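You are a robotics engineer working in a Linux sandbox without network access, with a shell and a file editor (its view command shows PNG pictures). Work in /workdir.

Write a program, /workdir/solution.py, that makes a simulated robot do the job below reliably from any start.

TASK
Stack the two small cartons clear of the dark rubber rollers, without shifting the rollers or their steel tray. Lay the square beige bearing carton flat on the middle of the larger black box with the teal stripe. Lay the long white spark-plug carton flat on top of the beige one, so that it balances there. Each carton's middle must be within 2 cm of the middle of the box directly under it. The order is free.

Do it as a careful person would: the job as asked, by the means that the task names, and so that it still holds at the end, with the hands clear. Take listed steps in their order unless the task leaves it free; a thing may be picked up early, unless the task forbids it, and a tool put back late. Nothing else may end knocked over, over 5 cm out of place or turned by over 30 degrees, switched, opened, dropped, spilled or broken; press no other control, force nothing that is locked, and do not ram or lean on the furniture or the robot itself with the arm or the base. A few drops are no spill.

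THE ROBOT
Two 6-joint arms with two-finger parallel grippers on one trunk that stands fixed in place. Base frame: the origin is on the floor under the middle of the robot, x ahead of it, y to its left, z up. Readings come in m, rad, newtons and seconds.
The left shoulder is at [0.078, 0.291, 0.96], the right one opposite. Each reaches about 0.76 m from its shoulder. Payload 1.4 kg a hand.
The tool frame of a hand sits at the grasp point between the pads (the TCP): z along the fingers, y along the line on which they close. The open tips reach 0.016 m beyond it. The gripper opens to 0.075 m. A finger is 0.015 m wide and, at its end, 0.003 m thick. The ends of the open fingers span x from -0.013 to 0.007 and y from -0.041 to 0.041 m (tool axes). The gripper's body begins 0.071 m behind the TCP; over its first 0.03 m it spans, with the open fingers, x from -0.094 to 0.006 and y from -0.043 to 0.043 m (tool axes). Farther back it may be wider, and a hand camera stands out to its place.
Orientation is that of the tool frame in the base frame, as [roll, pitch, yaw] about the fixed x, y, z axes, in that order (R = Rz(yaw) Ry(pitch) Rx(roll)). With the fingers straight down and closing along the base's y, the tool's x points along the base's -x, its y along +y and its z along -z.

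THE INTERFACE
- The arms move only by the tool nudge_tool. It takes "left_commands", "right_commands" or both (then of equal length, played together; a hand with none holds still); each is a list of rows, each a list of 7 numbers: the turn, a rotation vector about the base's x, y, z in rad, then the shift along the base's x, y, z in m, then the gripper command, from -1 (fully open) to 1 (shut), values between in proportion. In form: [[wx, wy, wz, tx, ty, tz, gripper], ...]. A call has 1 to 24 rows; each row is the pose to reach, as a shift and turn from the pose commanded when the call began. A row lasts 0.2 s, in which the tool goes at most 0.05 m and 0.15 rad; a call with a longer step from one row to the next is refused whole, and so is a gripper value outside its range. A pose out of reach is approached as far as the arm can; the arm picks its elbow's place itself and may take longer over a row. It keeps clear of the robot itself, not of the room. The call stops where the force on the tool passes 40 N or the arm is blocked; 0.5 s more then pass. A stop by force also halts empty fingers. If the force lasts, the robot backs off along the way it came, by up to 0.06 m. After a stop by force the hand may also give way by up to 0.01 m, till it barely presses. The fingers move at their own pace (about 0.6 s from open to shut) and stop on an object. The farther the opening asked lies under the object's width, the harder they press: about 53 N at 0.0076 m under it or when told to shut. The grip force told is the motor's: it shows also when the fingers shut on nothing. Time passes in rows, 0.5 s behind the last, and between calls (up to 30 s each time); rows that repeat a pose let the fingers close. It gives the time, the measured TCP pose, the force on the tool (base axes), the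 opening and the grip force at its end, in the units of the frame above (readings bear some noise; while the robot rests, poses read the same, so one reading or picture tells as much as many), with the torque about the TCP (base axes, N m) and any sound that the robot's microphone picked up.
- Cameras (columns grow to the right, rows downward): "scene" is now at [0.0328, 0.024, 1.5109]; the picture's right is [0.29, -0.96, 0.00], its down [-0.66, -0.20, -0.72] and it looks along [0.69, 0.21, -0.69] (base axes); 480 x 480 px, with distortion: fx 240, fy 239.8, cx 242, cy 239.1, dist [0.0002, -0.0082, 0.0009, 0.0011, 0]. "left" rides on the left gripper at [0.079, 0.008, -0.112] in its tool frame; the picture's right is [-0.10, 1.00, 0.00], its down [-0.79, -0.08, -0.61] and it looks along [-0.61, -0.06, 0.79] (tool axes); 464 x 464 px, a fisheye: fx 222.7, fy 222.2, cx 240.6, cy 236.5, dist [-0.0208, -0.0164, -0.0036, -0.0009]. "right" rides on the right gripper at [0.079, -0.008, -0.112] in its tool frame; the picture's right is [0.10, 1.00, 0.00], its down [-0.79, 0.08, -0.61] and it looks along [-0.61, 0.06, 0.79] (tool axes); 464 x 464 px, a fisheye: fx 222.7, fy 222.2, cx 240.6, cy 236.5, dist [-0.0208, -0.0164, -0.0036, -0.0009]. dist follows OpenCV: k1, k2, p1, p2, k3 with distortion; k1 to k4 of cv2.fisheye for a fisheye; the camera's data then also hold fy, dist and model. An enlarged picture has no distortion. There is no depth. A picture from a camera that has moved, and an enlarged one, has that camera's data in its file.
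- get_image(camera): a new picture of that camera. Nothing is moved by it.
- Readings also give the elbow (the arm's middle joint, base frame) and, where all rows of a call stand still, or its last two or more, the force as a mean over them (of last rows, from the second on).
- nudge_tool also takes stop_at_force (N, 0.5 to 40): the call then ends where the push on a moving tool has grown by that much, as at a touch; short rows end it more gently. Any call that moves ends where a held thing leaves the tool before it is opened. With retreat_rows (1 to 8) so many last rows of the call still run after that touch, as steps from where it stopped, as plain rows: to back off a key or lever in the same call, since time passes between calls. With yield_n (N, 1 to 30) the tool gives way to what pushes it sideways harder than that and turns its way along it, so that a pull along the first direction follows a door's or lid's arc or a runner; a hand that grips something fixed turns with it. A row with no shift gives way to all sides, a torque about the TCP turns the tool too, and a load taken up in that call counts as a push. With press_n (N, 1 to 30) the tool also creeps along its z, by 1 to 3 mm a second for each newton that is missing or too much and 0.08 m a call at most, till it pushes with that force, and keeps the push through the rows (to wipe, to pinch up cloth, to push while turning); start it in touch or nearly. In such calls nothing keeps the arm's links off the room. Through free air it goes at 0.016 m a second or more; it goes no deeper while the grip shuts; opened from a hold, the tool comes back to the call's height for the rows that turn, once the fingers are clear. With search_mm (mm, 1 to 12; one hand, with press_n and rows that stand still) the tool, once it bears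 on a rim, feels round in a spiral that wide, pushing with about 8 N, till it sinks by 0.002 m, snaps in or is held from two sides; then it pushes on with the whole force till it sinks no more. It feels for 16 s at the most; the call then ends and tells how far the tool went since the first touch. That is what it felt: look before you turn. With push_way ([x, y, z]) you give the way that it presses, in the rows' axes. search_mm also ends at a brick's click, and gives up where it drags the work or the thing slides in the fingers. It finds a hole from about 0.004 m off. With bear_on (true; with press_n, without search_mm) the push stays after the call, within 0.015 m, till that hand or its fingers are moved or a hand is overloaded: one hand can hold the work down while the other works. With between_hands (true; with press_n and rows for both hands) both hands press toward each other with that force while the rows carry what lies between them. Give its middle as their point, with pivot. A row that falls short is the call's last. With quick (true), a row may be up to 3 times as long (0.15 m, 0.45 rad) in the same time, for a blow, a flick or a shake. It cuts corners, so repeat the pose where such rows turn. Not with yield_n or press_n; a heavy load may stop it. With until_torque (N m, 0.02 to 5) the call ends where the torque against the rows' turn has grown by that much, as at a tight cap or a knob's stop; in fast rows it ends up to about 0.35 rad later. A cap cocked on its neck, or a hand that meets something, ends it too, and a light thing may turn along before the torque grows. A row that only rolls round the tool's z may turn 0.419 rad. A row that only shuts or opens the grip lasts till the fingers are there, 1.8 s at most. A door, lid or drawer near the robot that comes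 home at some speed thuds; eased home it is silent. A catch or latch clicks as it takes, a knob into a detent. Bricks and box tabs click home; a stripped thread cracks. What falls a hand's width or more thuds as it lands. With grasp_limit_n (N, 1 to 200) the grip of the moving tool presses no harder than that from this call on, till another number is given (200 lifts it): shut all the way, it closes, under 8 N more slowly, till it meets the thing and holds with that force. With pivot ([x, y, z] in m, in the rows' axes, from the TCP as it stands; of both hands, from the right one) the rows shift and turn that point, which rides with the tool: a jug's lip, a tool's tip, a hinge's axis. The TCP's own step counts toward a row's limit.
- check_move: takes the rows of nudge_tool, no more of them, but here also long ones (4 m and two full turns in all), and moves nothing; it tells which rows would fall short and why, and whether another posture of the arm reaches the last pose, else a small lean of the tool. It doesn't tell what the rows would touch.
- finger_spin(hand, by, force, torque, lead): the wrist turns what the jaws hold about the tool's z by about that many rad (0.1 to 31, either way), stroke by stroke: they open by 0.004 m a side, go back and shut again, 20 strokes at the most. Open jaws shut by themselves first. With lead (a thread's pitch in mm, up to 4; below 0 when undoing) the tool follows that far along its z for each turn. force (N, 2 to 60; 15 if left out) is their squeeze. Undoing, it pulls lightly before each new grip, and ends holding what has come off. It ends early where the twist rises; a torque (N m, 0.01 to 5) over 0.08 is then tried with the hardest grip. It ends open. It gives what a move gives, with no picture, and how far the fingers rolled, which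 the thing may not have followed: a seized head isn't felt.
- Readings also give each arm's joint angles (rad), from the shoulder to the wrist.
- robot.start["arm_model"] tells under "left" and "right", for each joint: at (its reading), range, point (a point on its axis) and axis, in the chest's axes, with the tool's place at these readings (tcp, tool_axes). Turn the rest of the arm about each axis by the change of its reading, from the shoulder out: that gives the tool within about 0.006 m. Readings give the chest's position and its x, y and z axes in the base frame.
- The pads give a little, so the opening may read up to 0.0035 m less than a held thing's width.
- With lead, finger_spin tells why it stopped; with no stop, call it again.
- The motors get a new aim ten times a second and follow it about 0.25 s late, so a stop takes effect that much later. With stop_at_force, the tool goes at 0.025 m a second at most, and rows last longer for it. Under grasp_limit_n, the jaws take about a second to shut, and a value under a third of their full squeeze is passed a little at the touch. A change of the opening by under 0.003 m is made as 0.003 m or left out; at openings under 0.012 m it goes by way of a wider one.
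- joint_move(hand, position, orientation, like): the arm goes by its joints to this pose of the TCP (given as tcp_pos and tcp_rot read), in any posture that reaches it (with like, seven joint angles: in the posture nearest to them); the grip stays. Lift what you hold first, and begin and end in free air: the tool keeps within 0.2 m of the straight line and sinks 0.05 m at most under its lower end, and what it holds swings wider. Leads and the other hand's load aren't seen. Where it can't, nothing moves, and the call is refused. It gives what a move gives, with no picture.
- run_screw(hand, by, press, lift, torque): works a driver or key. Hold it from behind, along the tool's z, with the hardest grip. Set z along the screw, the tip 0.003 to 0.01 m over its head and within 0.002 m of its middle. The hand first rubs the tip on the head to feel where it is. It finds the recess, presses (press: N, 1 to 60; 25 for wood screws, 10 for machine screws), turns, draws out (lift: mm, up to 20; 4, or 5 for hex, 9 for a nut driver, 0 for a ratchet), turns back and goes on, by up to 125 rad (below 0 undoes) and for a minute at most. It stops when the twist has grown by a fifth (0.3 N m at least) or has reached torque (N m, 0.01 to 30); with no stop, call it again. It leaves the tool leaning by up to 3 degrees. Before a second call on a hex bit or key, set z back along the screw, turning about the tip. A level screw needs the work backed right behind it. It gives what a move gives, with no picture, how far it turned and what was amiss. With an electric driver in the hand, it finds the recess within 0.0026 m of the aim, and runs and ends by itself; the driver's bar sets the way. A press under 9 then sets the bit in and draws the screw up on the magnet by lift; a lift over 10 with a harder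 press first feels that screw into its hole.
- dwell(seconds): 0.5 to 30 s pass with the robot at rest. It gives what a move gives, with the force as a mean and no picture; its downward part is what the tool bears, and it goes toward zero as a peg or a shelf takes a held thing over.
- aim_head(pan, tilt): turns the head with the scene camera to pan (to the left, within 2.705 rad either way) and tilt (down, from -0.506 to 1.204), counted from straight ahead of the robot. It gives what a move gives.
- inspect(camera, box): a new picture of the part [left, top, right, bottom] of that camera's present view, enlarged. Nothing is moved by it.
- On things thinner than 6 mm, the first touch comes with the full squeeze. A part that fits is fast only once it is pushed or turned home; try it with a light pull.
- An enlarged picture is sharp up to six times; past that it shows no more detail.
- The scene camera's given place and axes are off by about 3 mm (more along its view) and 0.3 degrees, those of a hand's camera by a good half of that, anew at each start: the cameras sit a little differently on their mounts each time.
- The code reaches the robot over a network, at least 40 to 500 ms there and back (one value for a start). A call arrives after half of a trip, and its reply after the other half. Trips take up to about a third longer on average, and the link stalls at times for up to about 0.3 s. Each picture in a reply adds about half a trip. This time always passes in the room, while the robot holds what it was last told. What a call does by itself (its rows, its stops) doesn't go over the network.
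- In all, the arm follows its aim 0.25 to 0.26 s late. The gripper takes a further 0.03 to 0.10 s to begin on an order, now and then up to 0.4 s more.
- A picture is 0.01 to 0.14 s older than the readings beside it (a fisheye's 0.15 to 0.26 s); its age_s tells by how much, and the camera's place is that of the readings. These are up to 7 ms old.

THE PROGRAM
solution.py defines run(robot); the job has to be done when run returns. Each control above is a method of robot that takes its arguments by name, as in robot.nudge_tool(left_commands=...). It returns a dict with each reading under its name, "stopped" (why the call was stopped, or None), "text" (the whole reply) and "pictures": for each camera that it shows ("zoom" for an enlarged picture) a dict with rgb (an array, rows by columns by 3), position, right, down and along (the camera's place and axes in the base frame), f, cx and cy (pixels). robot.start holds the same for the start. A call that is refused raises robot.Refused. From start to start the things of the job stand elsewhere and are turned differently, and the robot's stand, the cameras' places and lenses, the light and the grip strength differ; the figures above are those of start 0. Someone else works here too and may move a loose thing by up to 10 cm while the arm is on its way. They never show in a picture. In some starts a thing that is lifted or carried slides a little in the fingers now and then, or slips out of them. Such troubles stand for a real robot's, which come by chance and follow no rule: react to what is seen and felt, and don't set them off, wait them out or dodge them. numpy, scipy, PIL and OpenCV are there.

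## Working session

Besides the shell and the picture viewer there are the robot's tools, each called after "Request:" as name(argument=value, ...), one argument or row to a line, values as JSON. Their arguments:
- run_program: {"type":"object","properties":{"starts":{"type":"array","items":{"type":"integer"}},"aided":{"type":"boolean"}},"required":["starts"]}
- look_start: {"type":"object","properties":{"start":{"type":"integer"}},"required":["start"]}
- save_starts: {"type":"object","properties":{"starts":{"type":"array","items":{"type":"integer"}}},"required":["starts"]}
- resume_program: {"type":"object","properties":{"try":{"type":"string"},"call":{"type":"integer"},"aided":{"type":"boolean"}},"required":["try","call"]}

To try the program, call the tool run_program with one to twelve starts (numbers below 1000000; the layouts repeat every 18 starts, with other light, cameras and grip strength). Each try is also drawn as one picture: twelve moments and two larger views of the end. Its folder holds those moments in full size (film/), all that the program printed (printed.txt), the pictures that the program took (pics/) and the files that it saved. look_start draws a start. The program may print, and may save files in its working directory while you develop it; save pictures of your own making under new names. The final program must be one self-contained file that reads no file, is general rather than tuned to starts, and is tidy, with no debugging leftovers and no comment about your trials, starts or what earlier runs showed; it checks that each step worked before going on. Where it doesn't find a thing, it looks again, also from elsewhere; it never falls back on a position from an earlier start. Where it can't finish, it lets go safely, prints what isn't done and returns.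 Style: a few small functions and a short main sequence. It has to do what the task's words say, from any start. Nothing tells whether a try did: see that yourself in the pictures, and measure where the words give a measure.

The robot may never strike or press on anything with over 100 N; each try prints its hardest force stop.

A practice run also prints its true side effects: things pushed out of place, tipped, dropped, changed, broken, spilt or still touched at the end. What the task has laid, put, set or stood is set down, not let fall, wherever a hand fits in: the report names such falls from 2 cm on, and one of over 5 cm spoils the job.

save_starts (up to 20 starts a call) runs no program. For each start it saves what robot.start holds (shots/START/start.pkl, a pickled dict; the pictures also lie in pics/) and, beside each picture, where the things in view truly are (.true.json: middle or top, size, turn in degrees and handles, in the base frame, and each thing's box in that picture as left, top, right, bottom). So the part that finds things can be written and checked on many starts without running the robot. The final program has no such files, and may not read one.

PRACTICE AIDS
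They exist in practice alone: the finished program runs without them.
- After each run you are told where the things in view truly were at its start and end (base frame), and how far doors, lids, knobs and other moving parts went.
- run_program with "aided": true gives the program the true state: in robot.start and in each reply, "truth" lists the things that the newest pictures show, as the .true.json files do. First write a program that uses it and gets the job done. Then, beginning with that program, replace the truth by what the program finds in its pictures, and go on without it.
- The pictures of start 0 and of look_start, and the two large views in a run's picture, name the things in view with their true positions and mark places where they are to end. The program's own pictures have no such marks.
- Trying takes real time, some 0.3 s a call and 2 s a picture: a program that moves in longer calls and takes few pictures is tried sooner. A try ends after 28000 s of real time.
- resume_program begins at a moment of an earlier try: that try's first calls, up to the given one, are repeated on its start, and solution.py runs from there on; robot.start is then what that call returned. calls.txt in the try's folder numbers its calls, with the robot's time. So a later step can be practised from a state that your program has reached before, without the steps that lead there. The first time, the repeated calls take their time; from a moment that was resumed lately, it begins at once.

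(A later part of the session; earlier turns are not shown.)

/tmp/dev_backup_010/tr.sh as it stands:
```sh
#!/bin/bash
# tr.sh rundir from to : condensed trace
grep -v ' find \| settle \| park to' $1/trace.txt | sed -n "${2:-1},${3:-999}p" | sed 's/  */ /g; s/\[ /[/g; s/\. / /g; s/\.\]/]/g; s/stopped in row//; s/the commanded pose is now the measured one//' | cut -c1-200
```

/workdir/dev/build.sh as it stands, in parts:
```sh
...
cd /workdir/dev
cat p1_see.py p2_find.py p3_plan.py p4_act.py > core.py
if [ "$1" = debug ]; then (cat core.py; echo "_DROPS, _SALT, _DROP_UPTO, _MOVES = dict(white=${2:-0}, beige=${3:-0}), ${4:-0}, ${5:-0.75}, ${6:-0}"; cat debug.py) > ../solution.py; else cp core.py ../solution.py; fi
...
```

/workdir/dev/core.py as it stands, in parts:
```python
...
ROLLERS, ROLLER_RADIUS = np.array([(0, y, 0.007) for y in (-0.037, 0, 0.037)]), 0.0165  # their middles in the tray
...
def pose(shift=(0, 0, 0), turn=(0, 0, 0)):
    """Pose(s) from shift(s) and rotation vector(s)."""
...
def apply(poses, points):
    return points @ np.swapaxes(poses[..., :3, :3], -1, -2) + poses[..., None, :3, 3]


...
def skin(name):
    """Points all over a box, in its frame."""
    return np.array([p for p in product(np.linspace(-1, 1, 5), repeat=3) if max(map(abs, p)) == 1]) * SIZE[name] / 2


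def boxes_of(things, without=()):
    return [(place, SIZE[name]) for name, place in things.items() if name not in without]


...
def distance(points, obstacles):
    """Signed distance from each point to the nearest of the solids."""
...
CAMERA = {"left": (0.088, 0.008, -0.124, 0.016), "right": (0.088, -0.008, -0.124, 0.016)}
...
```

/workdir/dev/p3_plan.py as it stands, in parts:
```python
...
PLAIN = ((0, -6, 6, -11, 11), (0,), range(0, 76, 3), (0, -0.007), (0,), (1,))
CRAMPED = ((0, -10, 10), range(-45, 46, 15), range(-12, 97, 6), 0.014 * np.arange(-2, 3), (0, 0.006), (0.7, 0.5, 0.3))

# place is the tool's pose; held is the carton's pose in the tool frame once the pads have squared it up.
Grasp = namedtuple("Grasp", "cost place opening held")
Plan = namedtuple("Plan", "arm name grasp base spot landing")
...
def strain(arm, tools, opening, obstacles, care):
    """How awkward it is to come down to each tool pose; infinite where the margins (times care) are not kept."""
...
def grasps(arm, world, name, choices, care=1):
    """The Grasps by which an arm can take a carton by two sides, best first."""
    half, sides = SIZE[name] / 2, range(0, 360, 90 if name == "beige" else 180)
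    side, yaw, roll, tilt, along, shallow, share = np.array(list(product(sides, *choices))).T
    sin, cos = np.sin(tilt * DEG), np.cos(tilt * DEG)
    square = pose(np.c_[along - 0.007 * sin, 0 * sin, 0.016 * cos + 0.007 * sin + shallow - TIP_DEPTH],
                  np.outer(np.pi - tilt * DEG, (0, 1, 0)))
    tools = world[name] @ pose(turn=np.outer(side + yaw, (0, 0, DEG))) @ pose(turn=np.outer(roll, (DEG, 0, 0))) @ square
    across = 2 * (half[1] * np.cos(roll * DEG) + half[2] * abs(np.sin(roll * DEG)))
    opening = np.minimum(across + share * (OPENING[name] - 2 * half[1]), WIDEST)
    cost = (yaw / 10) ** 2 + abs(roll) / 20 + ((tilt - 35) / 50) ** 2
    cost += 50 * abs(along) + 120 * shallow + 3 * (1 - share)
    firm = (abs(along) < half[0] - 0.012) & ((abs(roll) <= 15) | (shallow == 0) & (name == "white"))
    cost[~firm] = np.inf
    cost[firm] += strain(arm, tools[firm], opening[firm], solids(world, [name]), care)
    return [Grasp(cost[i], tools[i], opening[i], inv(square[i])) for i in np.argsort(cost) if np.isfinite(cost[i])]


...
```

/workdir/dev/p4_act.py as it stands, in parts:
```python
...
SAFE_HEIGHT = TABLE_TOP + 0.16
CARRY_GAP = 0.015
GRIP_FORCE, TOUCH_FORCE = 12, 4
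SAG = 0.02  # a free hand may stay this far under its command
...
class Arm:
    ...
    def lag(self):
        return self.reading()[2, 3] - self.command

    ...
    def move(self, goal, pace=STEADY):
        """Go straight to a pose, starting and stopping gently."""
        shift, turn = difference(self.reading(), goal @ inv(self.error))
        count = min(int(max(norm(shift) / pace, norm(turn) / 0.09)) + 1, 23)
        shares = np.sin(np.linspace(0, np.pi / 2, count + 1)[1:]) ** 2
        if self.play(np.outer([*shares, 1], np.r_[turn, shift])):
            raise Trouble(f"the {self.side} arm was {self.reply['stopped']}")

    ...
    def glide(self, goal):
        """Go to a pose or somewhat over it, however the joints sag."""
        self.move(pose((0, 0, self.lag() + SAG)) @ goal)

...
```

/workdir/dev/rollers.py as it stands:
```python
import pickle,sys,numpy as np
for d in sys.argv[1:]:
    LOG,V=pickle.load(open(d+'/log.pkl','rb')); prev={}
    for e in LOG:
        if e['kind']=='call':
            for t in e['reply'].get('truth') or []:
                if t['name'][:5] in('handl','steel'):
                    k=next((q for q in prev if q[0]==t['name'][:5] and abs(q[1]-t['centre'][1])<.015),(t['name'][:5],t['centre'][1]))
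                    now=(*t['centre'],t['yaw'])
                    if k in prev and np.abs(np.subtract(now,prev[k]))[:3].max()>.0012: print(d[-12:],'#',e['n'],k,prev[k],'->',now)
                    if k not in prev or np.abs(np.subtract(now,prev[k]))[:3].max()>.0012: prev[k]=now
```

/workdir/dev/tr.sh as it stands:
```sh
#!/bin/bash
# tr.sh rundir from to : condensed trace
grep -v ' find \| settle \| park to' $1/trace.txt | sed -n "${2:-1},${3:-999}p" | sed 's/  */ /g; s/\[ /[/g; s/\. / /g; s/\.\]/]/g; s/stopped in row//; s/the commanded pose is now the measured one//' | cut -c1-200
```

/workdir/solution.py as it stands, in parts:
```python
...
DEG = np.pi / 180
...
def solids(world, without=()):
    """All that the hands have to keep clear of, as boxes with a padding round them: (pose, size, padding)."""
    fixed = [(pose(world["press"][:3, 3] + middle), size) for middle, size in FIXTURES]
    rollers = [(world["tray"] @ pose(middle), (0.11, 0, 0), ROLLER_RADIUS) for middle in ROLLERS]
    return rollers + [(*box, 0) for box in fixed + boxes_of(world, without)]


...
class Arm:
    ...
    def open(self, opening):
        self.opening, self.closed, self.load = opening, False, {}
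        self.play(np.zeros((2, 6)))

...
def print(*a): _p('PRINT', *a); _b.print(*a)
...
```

```bash
cd /workdir/dev; cp old/solution_v022_clean.py ../solution.py; python3 rollers.py ../runs/024_start7002; ./tr.sh ../runs/024_start7002 1 50 | cut -c1-170; python3 shiftcheck.py ../runs/024_start7002
python3 - <<'EOF'
import json,glob,numpy as np
np.set_printoptions(precision=1,suppress=True)
for r in ('022_start7002','024_start7002'):
    print(r)
    for f in sorted(glob.glob(f'/workdir/runs/{r}/pics/0[1-5]*_left.json')):
        c=json.load(open(f)); print(' ',f[-13:],np.array(c['position'])*1000,np.round(c['along'],2))
EOF
```

```text
MOVES {}
 truth beari [643 -22 842] 0/20 brake [585 178 820] -124/0 spark [537 -40 850] 0/0
 stack False beige 0.00 white 0.35 loose 0.87
WORLD black [581.7 179.2 820 ] tray [567.4 -36.6 812.5] beige [641 -21 840.3] [-179 -20 -1] white [532.7 -39.2 850 ] [180 0 0]
STEP ('left', 'beige', array([581.7, 179.2, 840 ])) black cost 2.4 open 75 rel [169 0 0] left err [0 0 0] [0 0 0] right err [0 0 0] [0 0 0]
 14s #6 l pick to [330 130 1000] hd -14 tl 29 x1 off [-5 2.4 -1.9] 0.8 lag -2 w 75.1 F [-1.9 2.9 -1.4]
 17s #7 l pick to [589.9 -2.8 960 ] hd -10 tl 49 x1 off [-1.9 -3 3.1] 0.4 lag 1 w 75.1 F [-6.2 3.8 -0.8]
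 truth beari [643 -22 842] 0/20 brake [585 178 820] -124/0 spark [537 -40 850] 0/0
 v2 locate all 0.58 d [4.3 9.5 16.6] [-1.1 4 1 ]
 v2 sight beige 0.61 d [-1.1 1.9 -0.2] [0.4 -0 -1.9]
 21s #10 l approach to [601.5 -14.6 937.3] hd -7 tl 52 x1 off [2.1 -1.4 3.3] 0.9 lag 5 w 75.1 F [-3 2.1 0 ]
 22s #11 l approach to [607.8 -16 919 ] hd -7 tl 52 x1 off [1.2 0.3 1.4] 0.3 lag 6 w 75.1 F [-8.9 6.2 -0.6]
 23s #12 l approach to [611.2 -16.8 908.9] hd -7 tl 52 x1 off [0.1 0 3.1] 0.4 lag 9 w 75.1 F [0.2 -0.9 1 ]
 24s #13 l approach to [612.4 -17 905.4] hd -7 tl 52 x1 off [-0.6 0.1 -3.1] 0.4 lag 6 w 75.1 F [-1.5 0.4 0.3]
 truth beari [643 -22 842] 0/20 brake [585 178 820] -124/0 spark [537 -40 850] 0/0
 v3 sight beige 0.72 d [1.3 0.2 3 ] [-0 -0.1 0.2]
 27s #16 l approach to [620 -18.8 883.4] hd -7 tl 52 x1 off [-2.1 1.4 -2.7] 1.2 lag 3 w 75.1 F [-5.3 3.7 0.2]
 28s #17 l approach to [622.7 -19.4 875.5] hd -7 tl 52 x1 off [2.4 -0.9 1.6] 1.1 lag 5 w 75.1 F [-2 0.7 1.6]
 truth beari [643 -22 842] 0/20 brake [585 178 820] -124/0 spark [537 -40 850] 0/0
 v4 sight beige 0.65 d [-2.6 -1 -0.1] [0.1 0.8 1.7]
 32s #20 l approach to [628.5 -20.9 859.7] hd -7 tl 53 x1 off [0.2 -0.8 0.3] 0.2 lag 5 w 75.1 F [-5.1 2.7 0.2]
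 34s #21 l approach to [631.8 -21.4 851.2] hd -7 tl 53 x1 off [-0.1 0.3 0.2] 0.2 lag 5 w 75.1 F [-4.2 1.9 1.1]
 shut 0.0556 8.3
 38s #23 l carry to [623.4 -18.5 890.4] hd -7 tl 53 x1 off [-3 2.8 -20.3] 2.3 lag -22 w 55.6 F [2 -0.2 -2.5]
 truth beari [635 -13 863] -4/22 brake [585 178 820] -124/0 spark [537 -40 850] 0/0
 v5 check_hold beige 0.58 d [0.1 0.3 4.4] [0.2 0 2.2]
 v5 locate all 0.47 d [0.5 -4.2 -0.4] [0 0.2 0.1]
 42s #26 l carry to [607.6 30.8 873.5] hd -6 tl 56 x1 off [-7.3 1.1 -4.8] 1.5 lag -26 w 55.4 F [-7.1 3.9 -3.3]
 truth beari [620 27 872] -4/14 brake [585 178 820] -124/0 spark [537 -40 850] 0/0
 v6 check_hold beige 0.48 d [9.2 0.4 3.4] [-0 0 -1.9]
 v6 locate all 0.45 d [3.1 1.6 -0.2] [0.2 -0.2 0 ]
 46s #30 l carry to [593.6 80 872.9] hd -4 tl 60 x1 off [2.6 -1.6 6.2] 0.6 lag -14 w 55.4 F [3.6 -3.1 -1 ]
 truth beari [611 79 877] -1/9 brake [585 178 820] -124/0 spark [537 -40 850] 0/0
 v7 check_hold beige 0.49 d [-9.4 -1.8 -4.7] [0.1 0 0.3]
 v7 locate all 0.49 d [2.7 -1.7 0.6] [0.2 0 0.1]
 50s #33 l carry to [579.7 129.5 877.7] hd -2 tl 63 x1 off [0.6 0.9 0.5] 0.2 lag -14 w 55.4 F [4 -1.7 -2 ]
 52s #34 l carry to [577.9 129.6 883.1] hd -2 tl 63 x1 off [1.8 0.9 2.3] 0.7 lag -12 w 55.4 F [2.7 -0.9 -2.7]
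 truth beari [595 131 884] 1/6 brake [585 178 820] -124/0 spark [537 -40 850] 0/0
 v8 check_hold beige 0.47 d [-0.2 0.5 0.4] [-0.3 -0 0.1]
 v8 locate all 0.45 d [1.8 -1.5 0.7] [0.4 0.5 -0 ]
 55s #37 l carry to [562.2 179.2 888.9] hd 0 tl 67 x1 off [-1.4 -1.1 -1.4] 0.6 lag -13 w 55.4 F [4.3 -2.7 -1.4]
 truth beari [576 180 886] 3/3 brake [585 178 820] -124/0 spark [537 -40 850] 0/0
 v9 check_hold beige 0.50 d [0.1 -0.5 -0 ] [0.8 0 -0.6]
 v9 locate all 0.41 d [0.5 -1.5 0.2] [0.3 -0.4 -0 ]
 v9 sight black 0.56 d [0.5 -0 -0 ] [-0.1 -0.1 -0.4]
 59s #40 l lay to [568.2 180 876.2] hd -0 tl 67 x1 off [-0.5 0.6 9.2] 0.9 lag -4 w 55.4 F [-1.2 -0.6 1.2]
 60s #41 l lay to [568.7 180 874.8] hd -0 tl 67 x1 off [-1.5 0.4 -2.5] 0.3 lag -6 w 55.4 F [-2.9 -0.3 0.7]
 truth beari [582 180 870] 2/3 brake [585 178 820] -124/0 spark [537 -40 850] 0/0
 v10 check_hold beige 0.47 d [0.7 -0 0.6] [-0.5 -0 -0.3]
 v10 locate all 0.38 d [0.7 -0.4 0.6] [-0.4 0.6 0.1]
7002 left 0.5mm(0.94) right 0.0mm(0.96) tray 0.0mm(0.99)
022_start7002
  011_left.json [455.7  26.5 976.5] [ 1.  -0.2 -0.1]
  018_left.json [489.   12.6 907.4] [ 1.  -0.2 -0.1]
  024_left.json [499.   10.2 879.7] [ 1.  -0.2 -0.1]
  032_left.json [497.1  14.4 882.4] [ 1.  -0.2 -0.1]
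  037_left.json [481.9  52.3 874.6] [ 1.  -0.1  0. ]
  041_left.json [465.7 103.9 871. ] [ 1.  -0.1  0.1]
  045_left.json [449.2 147.1 865.8] [ 1.  -0.1  0.1]
  049_left.json [435.8 192.6 859.3] [ 1.  -0.1  0.2]
  055_left.json [439.5 197.  840.4] [ 1.  -0.1  0.2]
024_start7002
  011_left.json [454.8  27.4 976.5] [ 1.  -0.2 -0.1]
  018_left.json [488.6  15.8 905.5] [ 1.  -0.2 -0.1]
  023_left.json [500.6  13.  880.7] [ 1.  -0.2 -0.1]
  031_left.json [498.8  18.9 879.1] [ 1.  -0.2 -0.1]
  036_left.json [480.3  57.3 873. ] [ 1.  -0.2 -0. ]
  039_left.json [470.6 102.  864.1] [ 1.  -0.1  0.1]
  044_left.json [454.1 149.5 859.9] [ 1.  -0.1  0.1]
  048_left.json [435.6 192.1 855.9] [ 1.  -0.1  0.2]
  052_left.json [442.  194.1 838.8] [ 1.  -0.1  0.2]
```

```bash
cd /workdir/runs; rm -f /tmp/m.png; python3 - <<'EOF'
import cv2,numpy as np
rows=[]
for r,ns in (('022_start7002',('024','032','037')),('024_start7002',('023','031','036'))):
    t=[]
    for n in ns:
        im=cv2.imread(f'{r}/pics/{n}_left.png'); im=(255*(im[10:240,110:340]/255)**.6).astype('u1')
        im=cv2.resize(im,(460,460),interpolation=cv2.INTER_CUBIC); cv2.putText(im,r[:3]+' '+n,(3,450),0,.6,(0,255,255),1); t.append(im)
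    rows.append(np.hstack(t))
cv2.imwrite('/tmp/m.png',np.vstack(rows))
EOF
ls 022_start7002/film
```

```text
00_0s.png
01_6s.png
02_27s.png
03_39s.png
04_50s.png
05_68s.png
06_77s.png
07_96s.png
08_108s.png
09_125s.png
10_149s.png
11_152s.png
```

View /tmp/m.png

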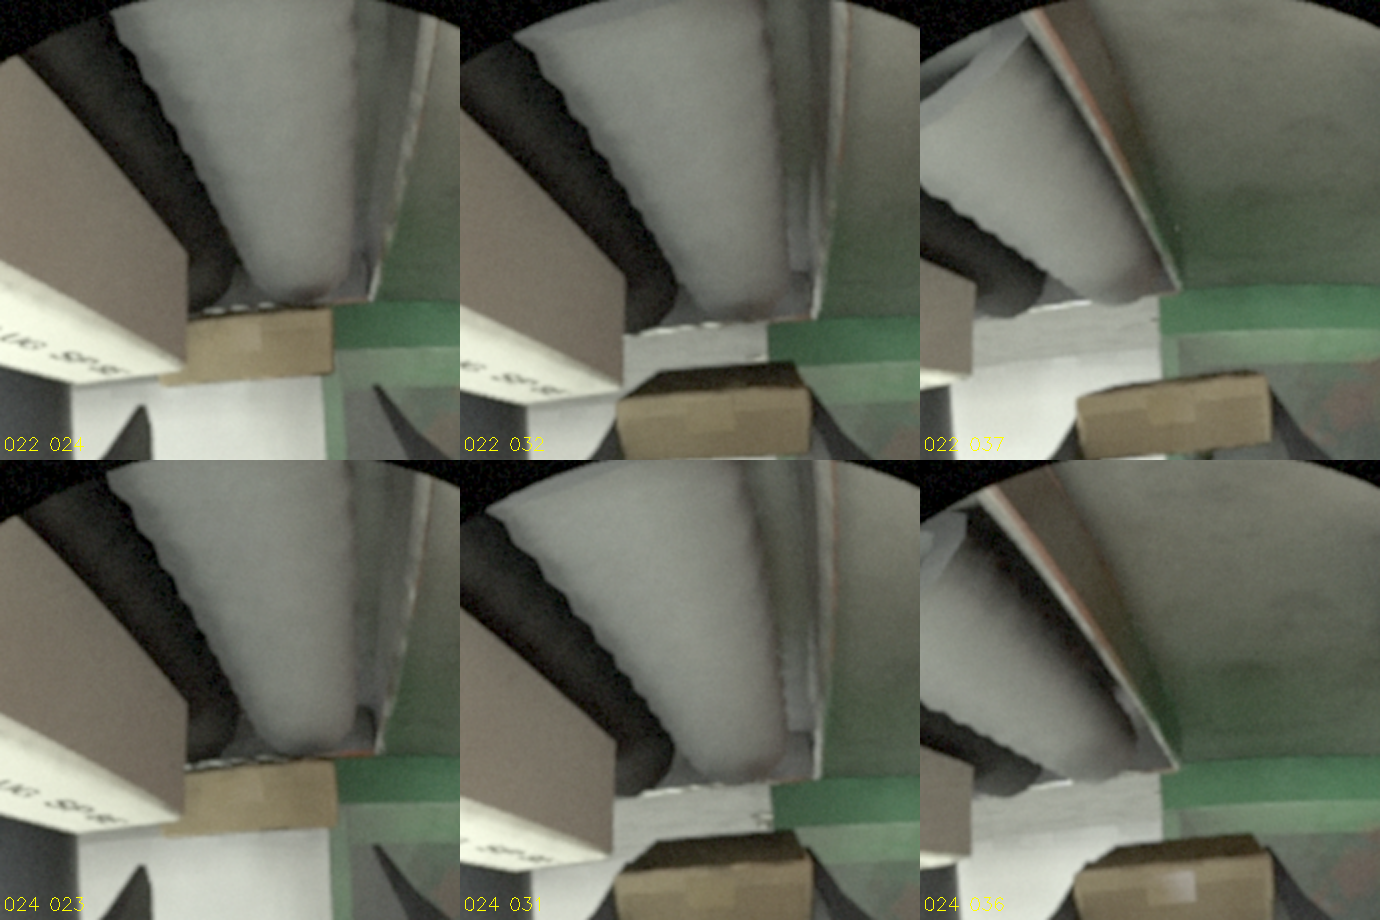

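```bash
cd /workdir/dev; cat > t_clear.py <<'EOF'
"""clearance of the camera ball and the load at each look of the logged runs (from the fitted scene)"""
import pickle,glob,sys,numpy as np
from core import *
np.set_printoptions(precision=1,suppress=True,linewidth=200)
out=[]
for pre in sys.argv[1:]:
  for d in sorted(glob.glob(f'/workdir/runs/{pre}_*')):
    LOG,V=pickle.load(open(d+'/log.pkl','rb')); side=None; k=0
    for e in LOG:
        if e['kind']=='call' and e['name']=='get_image': side=e['args']['camera']
        if e['kind']=='fit' and e['who']=='check_hold': k+=1; held={n:e['move']@p for n,p in e['things'].items()}
        elif e['kind']=='world': k=0
        elif e['kind']=='fit' and e['who']=='locate' and k and e['match']>.38:
            w={n:e['move']@p for n,p in e['every'].items()}
            obs=[(w['tray']@pose(m),(0.11,0,0),ROLLER_RADIUS) for m in ROLLERS]; rest=[(*b,0) for b in boxes_of(w)]
            c=np.array(CAMERA[side]); n=list(held)[0]
            out.append((1000*(distance(c[None,:3],obs)[0]-c[3]),1000*(distance(c[None,:3],rest)[0]-c[3]),1000*distance(apply(held[n],skin(n)),obs).min(),d.split('/')[-1],n,side,k))
for key,t in ((0,'camera-roller'),(1,'camera-other'),(2,'load-roller')):
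    print(t)
    for o in sorted(out,key=lambda o:o[key])[:12]: print('  %.1f %.1f %.1f'%o[:3],*o[3:])
EOF
python3 t_clear.py 018 019 020 021 024
```

```text
camera-roller
  29.7 17.8 128.6 019_start9 beige right 6
  39.2 34.0 56.9 019_start9 beige right 3
  40.8 36.1 95.6 019_start9 beige right 4
  42.0 31.1 18.7 024_start7002 beige left 1
  43.3 39.0 13.8 020_start0 beige left 1
  45.4 37.2 138.0 019_start9 beige right 5
  45.7 33.3 36.2 019_start9 beige right 2
  47.2 30.6 11.9 019_start10 beige left 1
  50.2 40.8 22.9 021_start0 beige left 1
  50.5 43.3 19.6 018_start16 beige right 2
  51.3 42.0 18.5 021_start3 beige right 2
  52.8 27.6 24.7 019_start9 beige right 1
camera-other
  29.7 17.8 128.6 019_start9 beige right 6
  52.8 27.6 24.7 019_start9 beige right 1
  62.3 29.0 30.9 021_start9 beige right 2
  47.2 30.6 11.9 019_start10 beige left 1
  42.0 31.1 18.7 024_start7002 beige left 1
  179.1 31.2 140.8 024_start7002 beige left 6
  95.8 33.1 96.0 018_start16 beige right 4
  45.7 33.3 36.2 019_start9 beige right 2
  39.2 34.0 56.9 019_start9 beige right 3
  129.1 35.3 145.7 018_start16 beige right 6
  40.8 36.1 95.6 019_start9 beige right 4
  45.4 37.2 138.0 019_start9 beige right 5
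load-roller
  61.3 47.0 9.7 020_start1 beige left 1
  47.2 30.6 11.9 019_start10 beige left 1
  131.7 109.6 12.1 021_start9 white left 1
  134.4 114.1 12.6 019_start9 white left 1
  59.5 39.3 12.7 020_start0 beige left 2
  152.3 131.6 12.9 019_start10 white left 1
  147.6 131.2 13.5 019_start9 white left 1
  43.3 39.0 13.8 020_start0 beige left 1
  59.0 58.5 14.3 019_start6 beige right 1
  131.3 109.1 14.3 019_start2 white left 1
  147.0 129.3 14.6 019_start2 white left 1
  70.3 48.5 15.6 021_start0 beige left 2
```

```bash
cd /workdir/dev; cat > t_sag.py <<'EOF'
"""read TCP height at each hand picture of unaided runs, from the camera's data"""
import glob,json,sys,numpy as np
np.set_printoptions(precision=0,suppress=True,linewidth=200)
def tcp(f):
    c=json.load(open(f)); s=1 if 'left' in f else -1
    A=np.array([c[k] for k in('right','down','along')]).T
    a=np.array([[-.10*s,1,0],[-.79,-.08*s,-.61],[-.61,-.06*s,.79]]).T; u,_,v=np.linalg.svd(a); a=u@v
    R=A@a.T; return (np.array(c['position'])-R@(.079,.008*s,-.112))*1000, np.degrees(np.arccos(-R[2,2]))
for d in sys.argv[1:]:
    fs=[f for f in sorted(glob.glob(d+'/pics/*.json')) if '/000' not in f]
    segs,cur=[],[]
    for f in fs:
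        if 'zoom' in f: segs.append(cur); cur=[]
        elif 'scene' not in f: cur.append(f)
    s=segs[1]; P=[tcp(f) for f in s]
    print(d[-10:], s[0][-10:-5], ' '.join(f'{p[1]:.0f}/{p[2]:.0f}/{t:.0f}' for p,t in P[2:8]))
EOF
python3 t_sag.py ../runs/022_start* ../runs/023_start* ../runs/024_start*; echo; grep -h 'carry to' ../runs/0{18,19,20,21,24}_*/trace.txt | sed 's/.*lag \(-*[0-9]*\) .*/\1/' | sort -n | uniq -c | tr '\n' ';'
```

```text
_start7001 _left -24/888/53 -23/889/54 -17/900/52 15/906/60 62/900/64 106/901/70
_start7002 _left -11/865/49 -7/862/46 33/870/53 88/875/56 134/876/59 184/878/63
_start7003 _left 26/881/46 29/877/42 74/894/51 130/896/56 182/897/62 186/876/61
_start7004 right -68/886/42 -72/880/39 -25/887/46 21/891/50 65/899/55 110/905/59
_start7005 right -91/886/33 -94/894/31
_start7006 _left -11/878/48 -8/870/46 31/882/52 81/889/56 128/890/59 175/892/63
_start7007 _left -27/886/49 -25/893/47 16/895/53 61/901/58 106/904/61 152/901/64
_start7008 right -86/896/35 -91/903/32
_start7009 _left -22/884/53 -17/878/51 25/890/59 77/892/63 127/892/67 177/892/72
_start7010 _left -17/883/53 -12/896/51 18/902/58 55/892/63 94/894/68 133/893/74
_start7011 right -73/868/49 -79/862/47 -22/872/52 24/876/56 65/888/59 111/886/64
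_start7012 _left -24/889/50 -20/884/47 22/893/54 77/896/59 127/900/63 175/898/69
tart123457 _left -12/877/49 -10/877/46 39/889/54 97/892/58 147/891/64 145/877/64
tart234568 _left -20/883/52 -17/883/50 28/897/56 79/901/60 128/906/63 177/904/67
tart345679 _left -15/880/50 -14/879/48 31/892/55 83/892/60 132/894/65 182/894/69
tart456781 _left -16/874/48 -13/872/45 33/894/54 92/893/57 142/890/63 145/877/63
tart567892 _left -19/886/53 -16/882/50 31/897/56 78/899/59 133/903/63 178/906/67
tart678903 right -66/880/38 -68/910/39 -18/906/44 31/897/50 80/900/56 131/909/62
_start7013 right -75/882/37 -78/907/36 -37/905/42 3/900/47 46/889/53 86/888/58
_start7014 _left 25/885/50 30/889/48 63/895/56 110/895/61 152/898/66 194/895/71
_start7015 _left -15/878/47 -11/873/44 37/883/51 93/886/55 146/885/60 143/872/60
_start7016 _left -11/873/46 -8/870/44 29/882/51 72/887/54 115/888/58 157/891/62
_start7017 right -64/888/42 -65/883/41 -70/891/39 -22/897/46 30/895/51 79/898/56
_start7018 right -87/893/34 -88/906/32 -41/898/35 7/897/36 53/885/37 55/853/36
_start7002 _left -12/867/49 -6/860/47 35/865/52 86/868/56 136/872/60 183/873/62

      1 -30;      1 -28;      1 -26;      1 -24;      3 -23;      4 -22;      6 -21;      8 -20;      8 -19;     10 -18;     16 -17;     26 -16;     21 -15;     25 -14;     25 -13;     23 -12;     34 -11;     13 -10;     17 -9;      5 -8;      1 -7;      3 -6;      3 -5;      8 -4;     16 -3;     18 -2;     12 -1;      5 -0;     24 0;      5 1;      2 2;      1 6;
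```

```bash
cd /workdir/dev; python3 - <<'EOF'
import pickle,numpy as np
LOG,V=pickle.load(open('/workdir/runs/024_start7002/log.pkl','rb'))
calls={e['n']:e for e in LOG if e['kind']=='call'}
for n in (22,23,24,25,26): print(n,calls[n]['name'],len(calls[n]['args'].get('left_commands',[])),np.round(calls[n]['reply'].get('left_tcp_pos',[0]),4))
rows=calls[26]['args']['left_commands']
open('/workdir/solution.py','w').write(f'''
import numpy as np
from scipy.spatial.transform import Rotation as R
ROWS=np.array({rows!r})
def run(robot):
    prev=np.zeros(7)
    for r in ROWS:
        d=r-prev; d[6]=1; prev=r
        a=robot.nudge_tool(left_commands=[d.tolist()])
        t=robot.get_image(camera="left")["truth"]
        print(np.round(np.array(a["left_tcp_pos"])*1000,1), round(float(np.degrees(np.arccos(-R.from_euler("xyz",a["left_tcp_rot"]).as_matrix()[2,2]))),1), [(x["centre"],x["tilt"]) for x in t if x["name"][:4]=="bear"])
''')
EOF
grep -n '^2[3-7] ' ../runs/024_start7002/calls.txt
```

```text
22 nudge_tool 4 [ 0.6453 -0.0126  0.8344]
23 nudge_tool 5 [ 0.6331 -0.0073  0.8588]
24 nudge_tool 1 [ 0.6331 -0.0073  0.8589]
25 get_image 0 [0]
26 nudge_tool 5 [0.6125 0.0365 0.8583]
23:23 38.2 s nudge_tool
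24:24 39.0 s nudge_tool
25:25 39.1 s get_image
26:26 41.7 s nudge_tool
27:27 42.6 s nudge_tool
```

Request:
resume_program(
  try="024_start7002",
  call=25,
  aided=true,
)

```text
start 7002: the program ran to its end; ended at 44 s after 10 calls; force stops 0; side effects: bearing box is still touched; picture: runs/025_start7002/film.png
truly, at the start (base frame, m): bearing box middle [0.643, -0.022, 0.842], turned 0.0 degrees; brake shoe box middle [0.585, 0.178, 0.82], turned -124.0 degrees; spark plug box middle [0.537, -0.04, 0.85], turned 0.0 degrees; blast air valve middle [0.338, 0.43, 0.935], turned to -0.0 degrees (shut 0.0, open 90.0); handlebar grip middle [0.57, -0.003, 0.819], turned 0.0 degrees; handlebar grip middle [0.57, -0.04, 0.819], turned 0.0 degrees; handlebar grip middle [0.57, -0.077, 0.819], turned 0.0 degrees; steel parts tray middle [0.57, -0.04, 0.812], turned 0.0 degrees; filter press door middle [0.724, 0.087, 0.934], turned to 0.0 degrees (shut 0.0, open 110.0)
truly, at the end (base frame, m): bearing box middle [0.622, 0.025, 0.875], turned -3.0 degrees; brake shoe box middle [0.585, 0.178, 0.82], turned -124.0 degrees; spark plug box middle [0.537, -0.04, 0.85], turned 0.0 degrees; handlebar grip middle [0.57, -0.003, 0.819], turned 0.0 degrees; handlebar grip middle [0.57, -0.04, 0.819], turned 0.0 degrees; steel parts tray middle [0.57, -0.04, 0.812], turned 0.0 degrees; handlebar grip middle [0.57, -0.077, 0.819], turned 0.0 degrees; filter press door middle [0.724, 0.087, 0.934], turned to 0.0 degrees (shut 0.0, open 110.0); filter press ram middle [0.81, 0.09, 1.057], slid to 0.0 (shut 0.0, open 0.155); filter press key middle [0.726, 0.09, 1.13], slid to -0.0 (shut 0.0, open 0.004); drain jug middle [0.729, -0.238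, 0.875], turned -160.0 degrees
truly, parts that move: blast air valve turns from 0 (shut) to 90 (open) degrees: -0 at the start, -0 to -0 on the way, -0 at the end; filter press door turns from 0 (shut) to 110 (open) degrees: 0 at the start, 0 to 0 on the way, 0 at the end; filter press key slides from 0 (shut) to 4 (open) mm: -0 at the start, -0 to -0 on the way, -0 at the end; filter press ram slides from 0 (shut) to 155 (open) mm: 0 at the start, 0 to 0 on the way, 0 at the end; waste oil bucket handle turns from 93 (shut) to -93 (open) degrees: 93 at the start, 93 to 93 on the way, 93 at the end
[629.4  -2.1 861.8] 47.1 [([0.632, -0.01, 0.867], 21)]
[624.9  12.9 863.2] 49.2 [([0.626, 0.006, 0.865], 20)]
[622.   26.1 870.1] 51.4 [([0.625, 0.018, 0.877], 17)]
[618.4  32.5 867.4] 51.7 [([0.622, 0.025, 0.875], 17)]
[618.3  32.6 867.2] 51.7 [([0.622, 0.025, 0.875], 17)]
```

```bash
cd /workdir/dev; python3 - <<'EOF'
s=open('/workdir/solution.py').read()
head=s[:s.index('def run')]
open('/workdir/solution.py','w').write(head+'''
def run(robot):
    a=robot.nudge_tool(left_commands=ROWS[:2].tolist())
    t=robot.get_image(camera="left")["truth"]
    print(np.round(np.array(a["left_tcp_pos"])*1000,1), [(x["centre"],x["tilt"]) for x in t if x["name"][:4] in ("bear","hand")])
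    print(np.round(ROWS*1000,1))
''')
EOF
```

```text
(no output)
```

Request:
resume_program(
  try="024_start7002",
  call=25,
  aided=true,
)

```text
start 7002: the program ran to its end; ended at 40 s after 2 calls; force stops 0; side effects: bearing box is still touched; picture: runs/026_start7002/film.png
truly, at the start (base frame, m): bearing box middle [0.643, -0.022, 0.842], turned 0.0 degrees; brake shoe box middle [0.585, 0.178, 0.82], turned -124.0 degrees; spark plug box middle [0.537, -0.04, 0.85], turned 0.0 degrees; blast air valve middle [0.338, 0.43, 0.935], turned to -0.0 degrees (shut 0.0, open 90.0); handlebar grip middle [0.57, -0.003, 0.819], turned 0.0 degrees; handlebar grip middle [0.57, -0.04, 0.819], turned 0.0 degrees; handlebar grip middle [0.57, -0.077, 0.819], turned 0.0 degrees; steel parts tray middle [0.57, -0.04, 0.812], turned 0.0 degrees; filter press door middle [0.724, 0.087, 0.934], turned to 0.0 degrees (shut 0.0, open 110.0)
truly, at the end (base frame, m): bearing box middle [0.621, 0.008, 0.858], turned -3.0 degrees; brake shoe box middle [0.585, 0.178, 0.82], turned -124.0 degrees; spark plug box middle [0.537, -0.04, 0.85], turned 0.0 degrees; handlebar grip middle [0.57, -0.003, 0.819], turned 0.0 degrees; handlebar grip middle [0.57, -0.04, 0.819], turned 0.0 degrees; steel parts tray middle [0.57, -0.04, 0.812], turned 0.0 degrees; handlebar grip middle [0.57, -0.077, 0.819], turned 0.0 degrees; filter press door middle [0.724, 0.087, 0.934], turned to 0.0 degrees (shut 0.0, open 110.0); drain jug middle [0.729, -0.238, 0.875], turned -160.0 degrees; filter press ram middle [0.81, 0.09, 1.057], slid to 0.0 (shut 0.0, open 0.155); filter press key middle [0.726, 0.09, 1.13], slid to -0.0 (shut 0.0, open 0.004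); waste oil bucket handle middle [0.7, -0.063, 0.438], turned to 93.0 degrees (shut 93.0, open -93.0)
truly, parts that move: blast air valve turns from 0 (shut) to 90 (open) degrees: -0 at the start, -0 to -0 on the way, -0 at the end; filter press door turns from 0 (shut) to 110 (open) degrees: 0 at the start, 0 to 0 on the way, 0 at the end; filter press ram slides from 0 (shut) to 155 (open) mm: 0 at the start, 0 to 0 on the way, 0 at the end; filter press key slides from 0 (shut) to 4 (open) mm: -0 at the start, -0 to -0 on the way, -0 at the end; waste oil bucket handle turns from 93 (shut) to -93 (open) degrees: 93 at the start, 93 to 93 on the way, 93 at the end
[625.4  10.8 866.2] [([0.621, 0.008, 0.858], 21), ([0.57, -0.003, 0.819], 0), ([0.57, -0.04, 0.819], 0), ([0.57, -0.077, 0.819], 0)]
[[-1.80e+00 -1.38e+01  4.60e+00 -1.90e+00  6.30e+00  6.00e-01  1.00e+03]
 [-6.20e+00 -4.72e+01  1.55e+01 -6.60e+00  2.14e+01  2.20e+00  1.00e+03]
 [-1.05e+01 -8.06e+01  2.65e+01 -1.12e+01  3.65e+01  3.80e+00  1.00e+03]
 [-1.23e+01 -9.44e+01  3.11e+01 -1.31e+01  4.27e+01  4.40e+00  1.00e+03]
 [-1.23e+01 -9.44e+01  3.11e+01 -1.31e+01  4.27e+01  4.40e+00  1.00e+03]]
```

```bash
cd /workdir/dev; cp old/solution_v022_clean.py ../solution.py
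python3 - <<'EOF'
def sub(path, old, new):
    s = open(path).read(); assert s.count(old) == 1, (path, old, s.count(old)); open(path, 'w').write(s.replace(old, new))
sub('p4_act.py', "CARRY_GAP = 0.015", "CARRY_GAP = 0.022")
sub('p4_act.py', "self.move(pose((0, 0, self.lag() + SAG)) @ goal)", "self.move(pose((0, 0, max(self.lag() + SAG, 0.005))) @ goal)")
# on edge
sub('p3_plan.py', """CRAMPED = ((0, -10, 10), range(-45, 46, 15), range(-12, 97, 6), 0.014 * np.arange(-2, 3), (0, 0.006), (0.7, 0.5, 0.3))
""", """CRAMPED = ((0, -10, 10), range(-45, 46, 15), range(-12, 97, 6), 0.014 * np.arange(-2, 3), (0, 0.006), (0.7, 0.5, 0.3))
ON_EDGE = ((0,), (-105, -90, -75, 75, 90, 105), range(0, 76, 3), (0, -0.01), (0.012, 0.018), (1, 0.7, 0.5))
CHOICES = (PLAIN, CRAMPED, ON_EDGE)
""")
sub('p3_plan.py', """    firm = (abs(along) < half[0] - 0.012) & ((abs(roll) <= 15) | (shallow == 0) & (name == "white"))
    cost[~firm] = np.inf
    cost[firm] += strain(arm, tools[firm], opening[firm], solids(world, [name]), care)
    return [Grasp(cost[i], tools[i], opening[i], inv(square[i])) for i in np.argsort(cost) if np.isfinite(cost[i])]
""", """    squared = 90 * np.round(roll / 90)
    firm = (abs(along) < half[0] - 0.012) & (shallow < across_of(half, squared + 90) / 2 - 0.003)
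    firm &= (abs(roll - squared) <= 15) | (shallow == 0) & (name == "white")
    cost[~firm] = np.inf
    cost[firm] += strain(arm, tools[firm], opening[firm], solids(world, [name]), care)
    held = inv(pose(turn=np.outer(squared, (DEG, 0, 0))) @ square)
    return [Grasp(cost[i], tools[i], opening[i], held[i]) for i in np.argsort(cost) if np.isfinite(cost[i])]
""")
EOF
sed -n 60,112p p3_plan.py
```

```text
    """For each tool pose, the gap that the fingers keep from the solids, and that of the rest of the arm."""
    finger = FINGER + np.outer(opening, (0, 0.5, 0, 0))[:, None]
    fingers, hand = np.hstack([finger, finger * (1, -1, 1, 1)]), np.vstack([HAND, CAMERA[arm.side]])
    gaps = [(distance(apply(tools, balls[..., :3]), obstacles) - balls[..., 3]).min(1) for balls in (fingers, hand)]
    return gaps[0], np.minimum(gaps[1], distance(posture(arm, tools)[3], obstacles).min(1) - 0.04)


def strain(arm, tools, opening, obstacles, care):
    """How awkward it is to come down to each tool pose; infinite where the margins (times care) are not kept."""
    spare, bend, roll, _ = posture(arm, tools)
    opening = np.broadcast_to(opening, spare.shape)
    cost = ramp(spare, 0.03, 0.005) + 0.6 * bend ** 2 + 0.3 * roll ** 2
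    cost[(spare < 0.003 + 0.004 * care) | (bend > 1.2) | (roll > 1.85)] = np.inf
    for height in (0, 0.03, 0.07):
        left = np.isfinite(cost)
        if left.any():
            fingers, rest = room(arm, raised(tools[left], height), opening[left], obstacles)
            tight = (fingers < 0.002 * care - 0.001) | (rest < 0.004 + 0.006 * care)
            cost[left] += np.where(tight, np.inf, ramp(fingers, 0.004, 0) + 2 * ramp(rest, 0.03, 0.005) ** 2)
    return cost


def grasps(arm, world, name, choices, care=1):
    """The Grasps by which an arm can take a carton by two sides, best first."""
    half, sides = SIZE[name] / 2, range(0, 360, 90 if name == "beige" else 180)
    side, yaw, roll, tilt, along, shallow, share = np.array(list(product(sides, *choices))).T
    sin, cos = np.sin(tilt * DEG), np.cos(tilt * DEG)
    square = pose(np.c_[along - 0.007 * sin, 0 * sin, 0.016 * cos + 0.007 * sin + shallow - TIP_DEPTH],
                  np.outer(np.pi - tilt * DEG, (0, 1, 0)))
    tools = world[name] @ pose(turn=np.outer(side + yaw, (0, 0, DEG))) @ pose(turn=np.outer(roll, (DEG, 0, 0))) @ square
    across = 2 * (half[1] * np.cos(roll * DEG) + half[2] * abs(np.sin(roll * DEG)))
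    opening = np.minimum(across + share * (OPENING[name] - 2 * half[1]), WIDEST)
    cost = (yaw / 10) ** 2 + abs(roll) / 20 + ((tilt - 35) / 50) ** 2
    cost += 50 * abs(along) + 120 * shallow + 3 * (1 - share)
    squared = 90 * np.round(roll / 90)
    firm = (abs(along) < half[0] - 0.012) & (shallow < across_of(half, squared + 90) / 2 - 0.003)
    firm &= (abs(roll - squared) <= 15) | (shallow == 0) & (name == "white")
    cost[~firm] = np.inf
    cost[firm] += strain(arm, tools[firm], opening[firm], solids(world, [name]), care)
    held = inv(pose(turn=np.outer(squared, (DEG, 0, 0))) @ square)
    return [Grasp(cost[i], tools[i], opening[i], held[i]) for i in np.argsort(cost) if np.isfinite(cost[i])]


def landings(name, held, spot):
    """Tool poses that set a held carton on a spot, flat or one edge first, with the cost of that lean."""
    askew = np.arctan2(-held[1, 2], held[1, 1])
    rolls = np.linspace(0, askew, 4) if abs(askew) > 8 * DEG else [0]
    turn, tip, roll = np.array(list(product(np.arange(0, 360, 10) * DEG, np.arange(-10, 11, 5) * DEG, rolls))).T
    flat = pose(spot + (0, 0, SIZE[name][2] / 2), np.outer(turn, (0, 0, 1)))
    cartons = flat @ pose(turn=np.outer(tip, (0, 1, 0))) @ pose(turn=np.outer(roll, (1, 0, 0)))
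    points = apply(cartons, skin(name))
    cartons[:, :3, 3] += (apply(flat, skin(name)) - points)[range(len(flat)), points[..., 2].argmin(1)]
    return cartons @ inv(held), 1.2 * (tip / (10 * DEG)) ** 2 + 3 * abs(roll)
```

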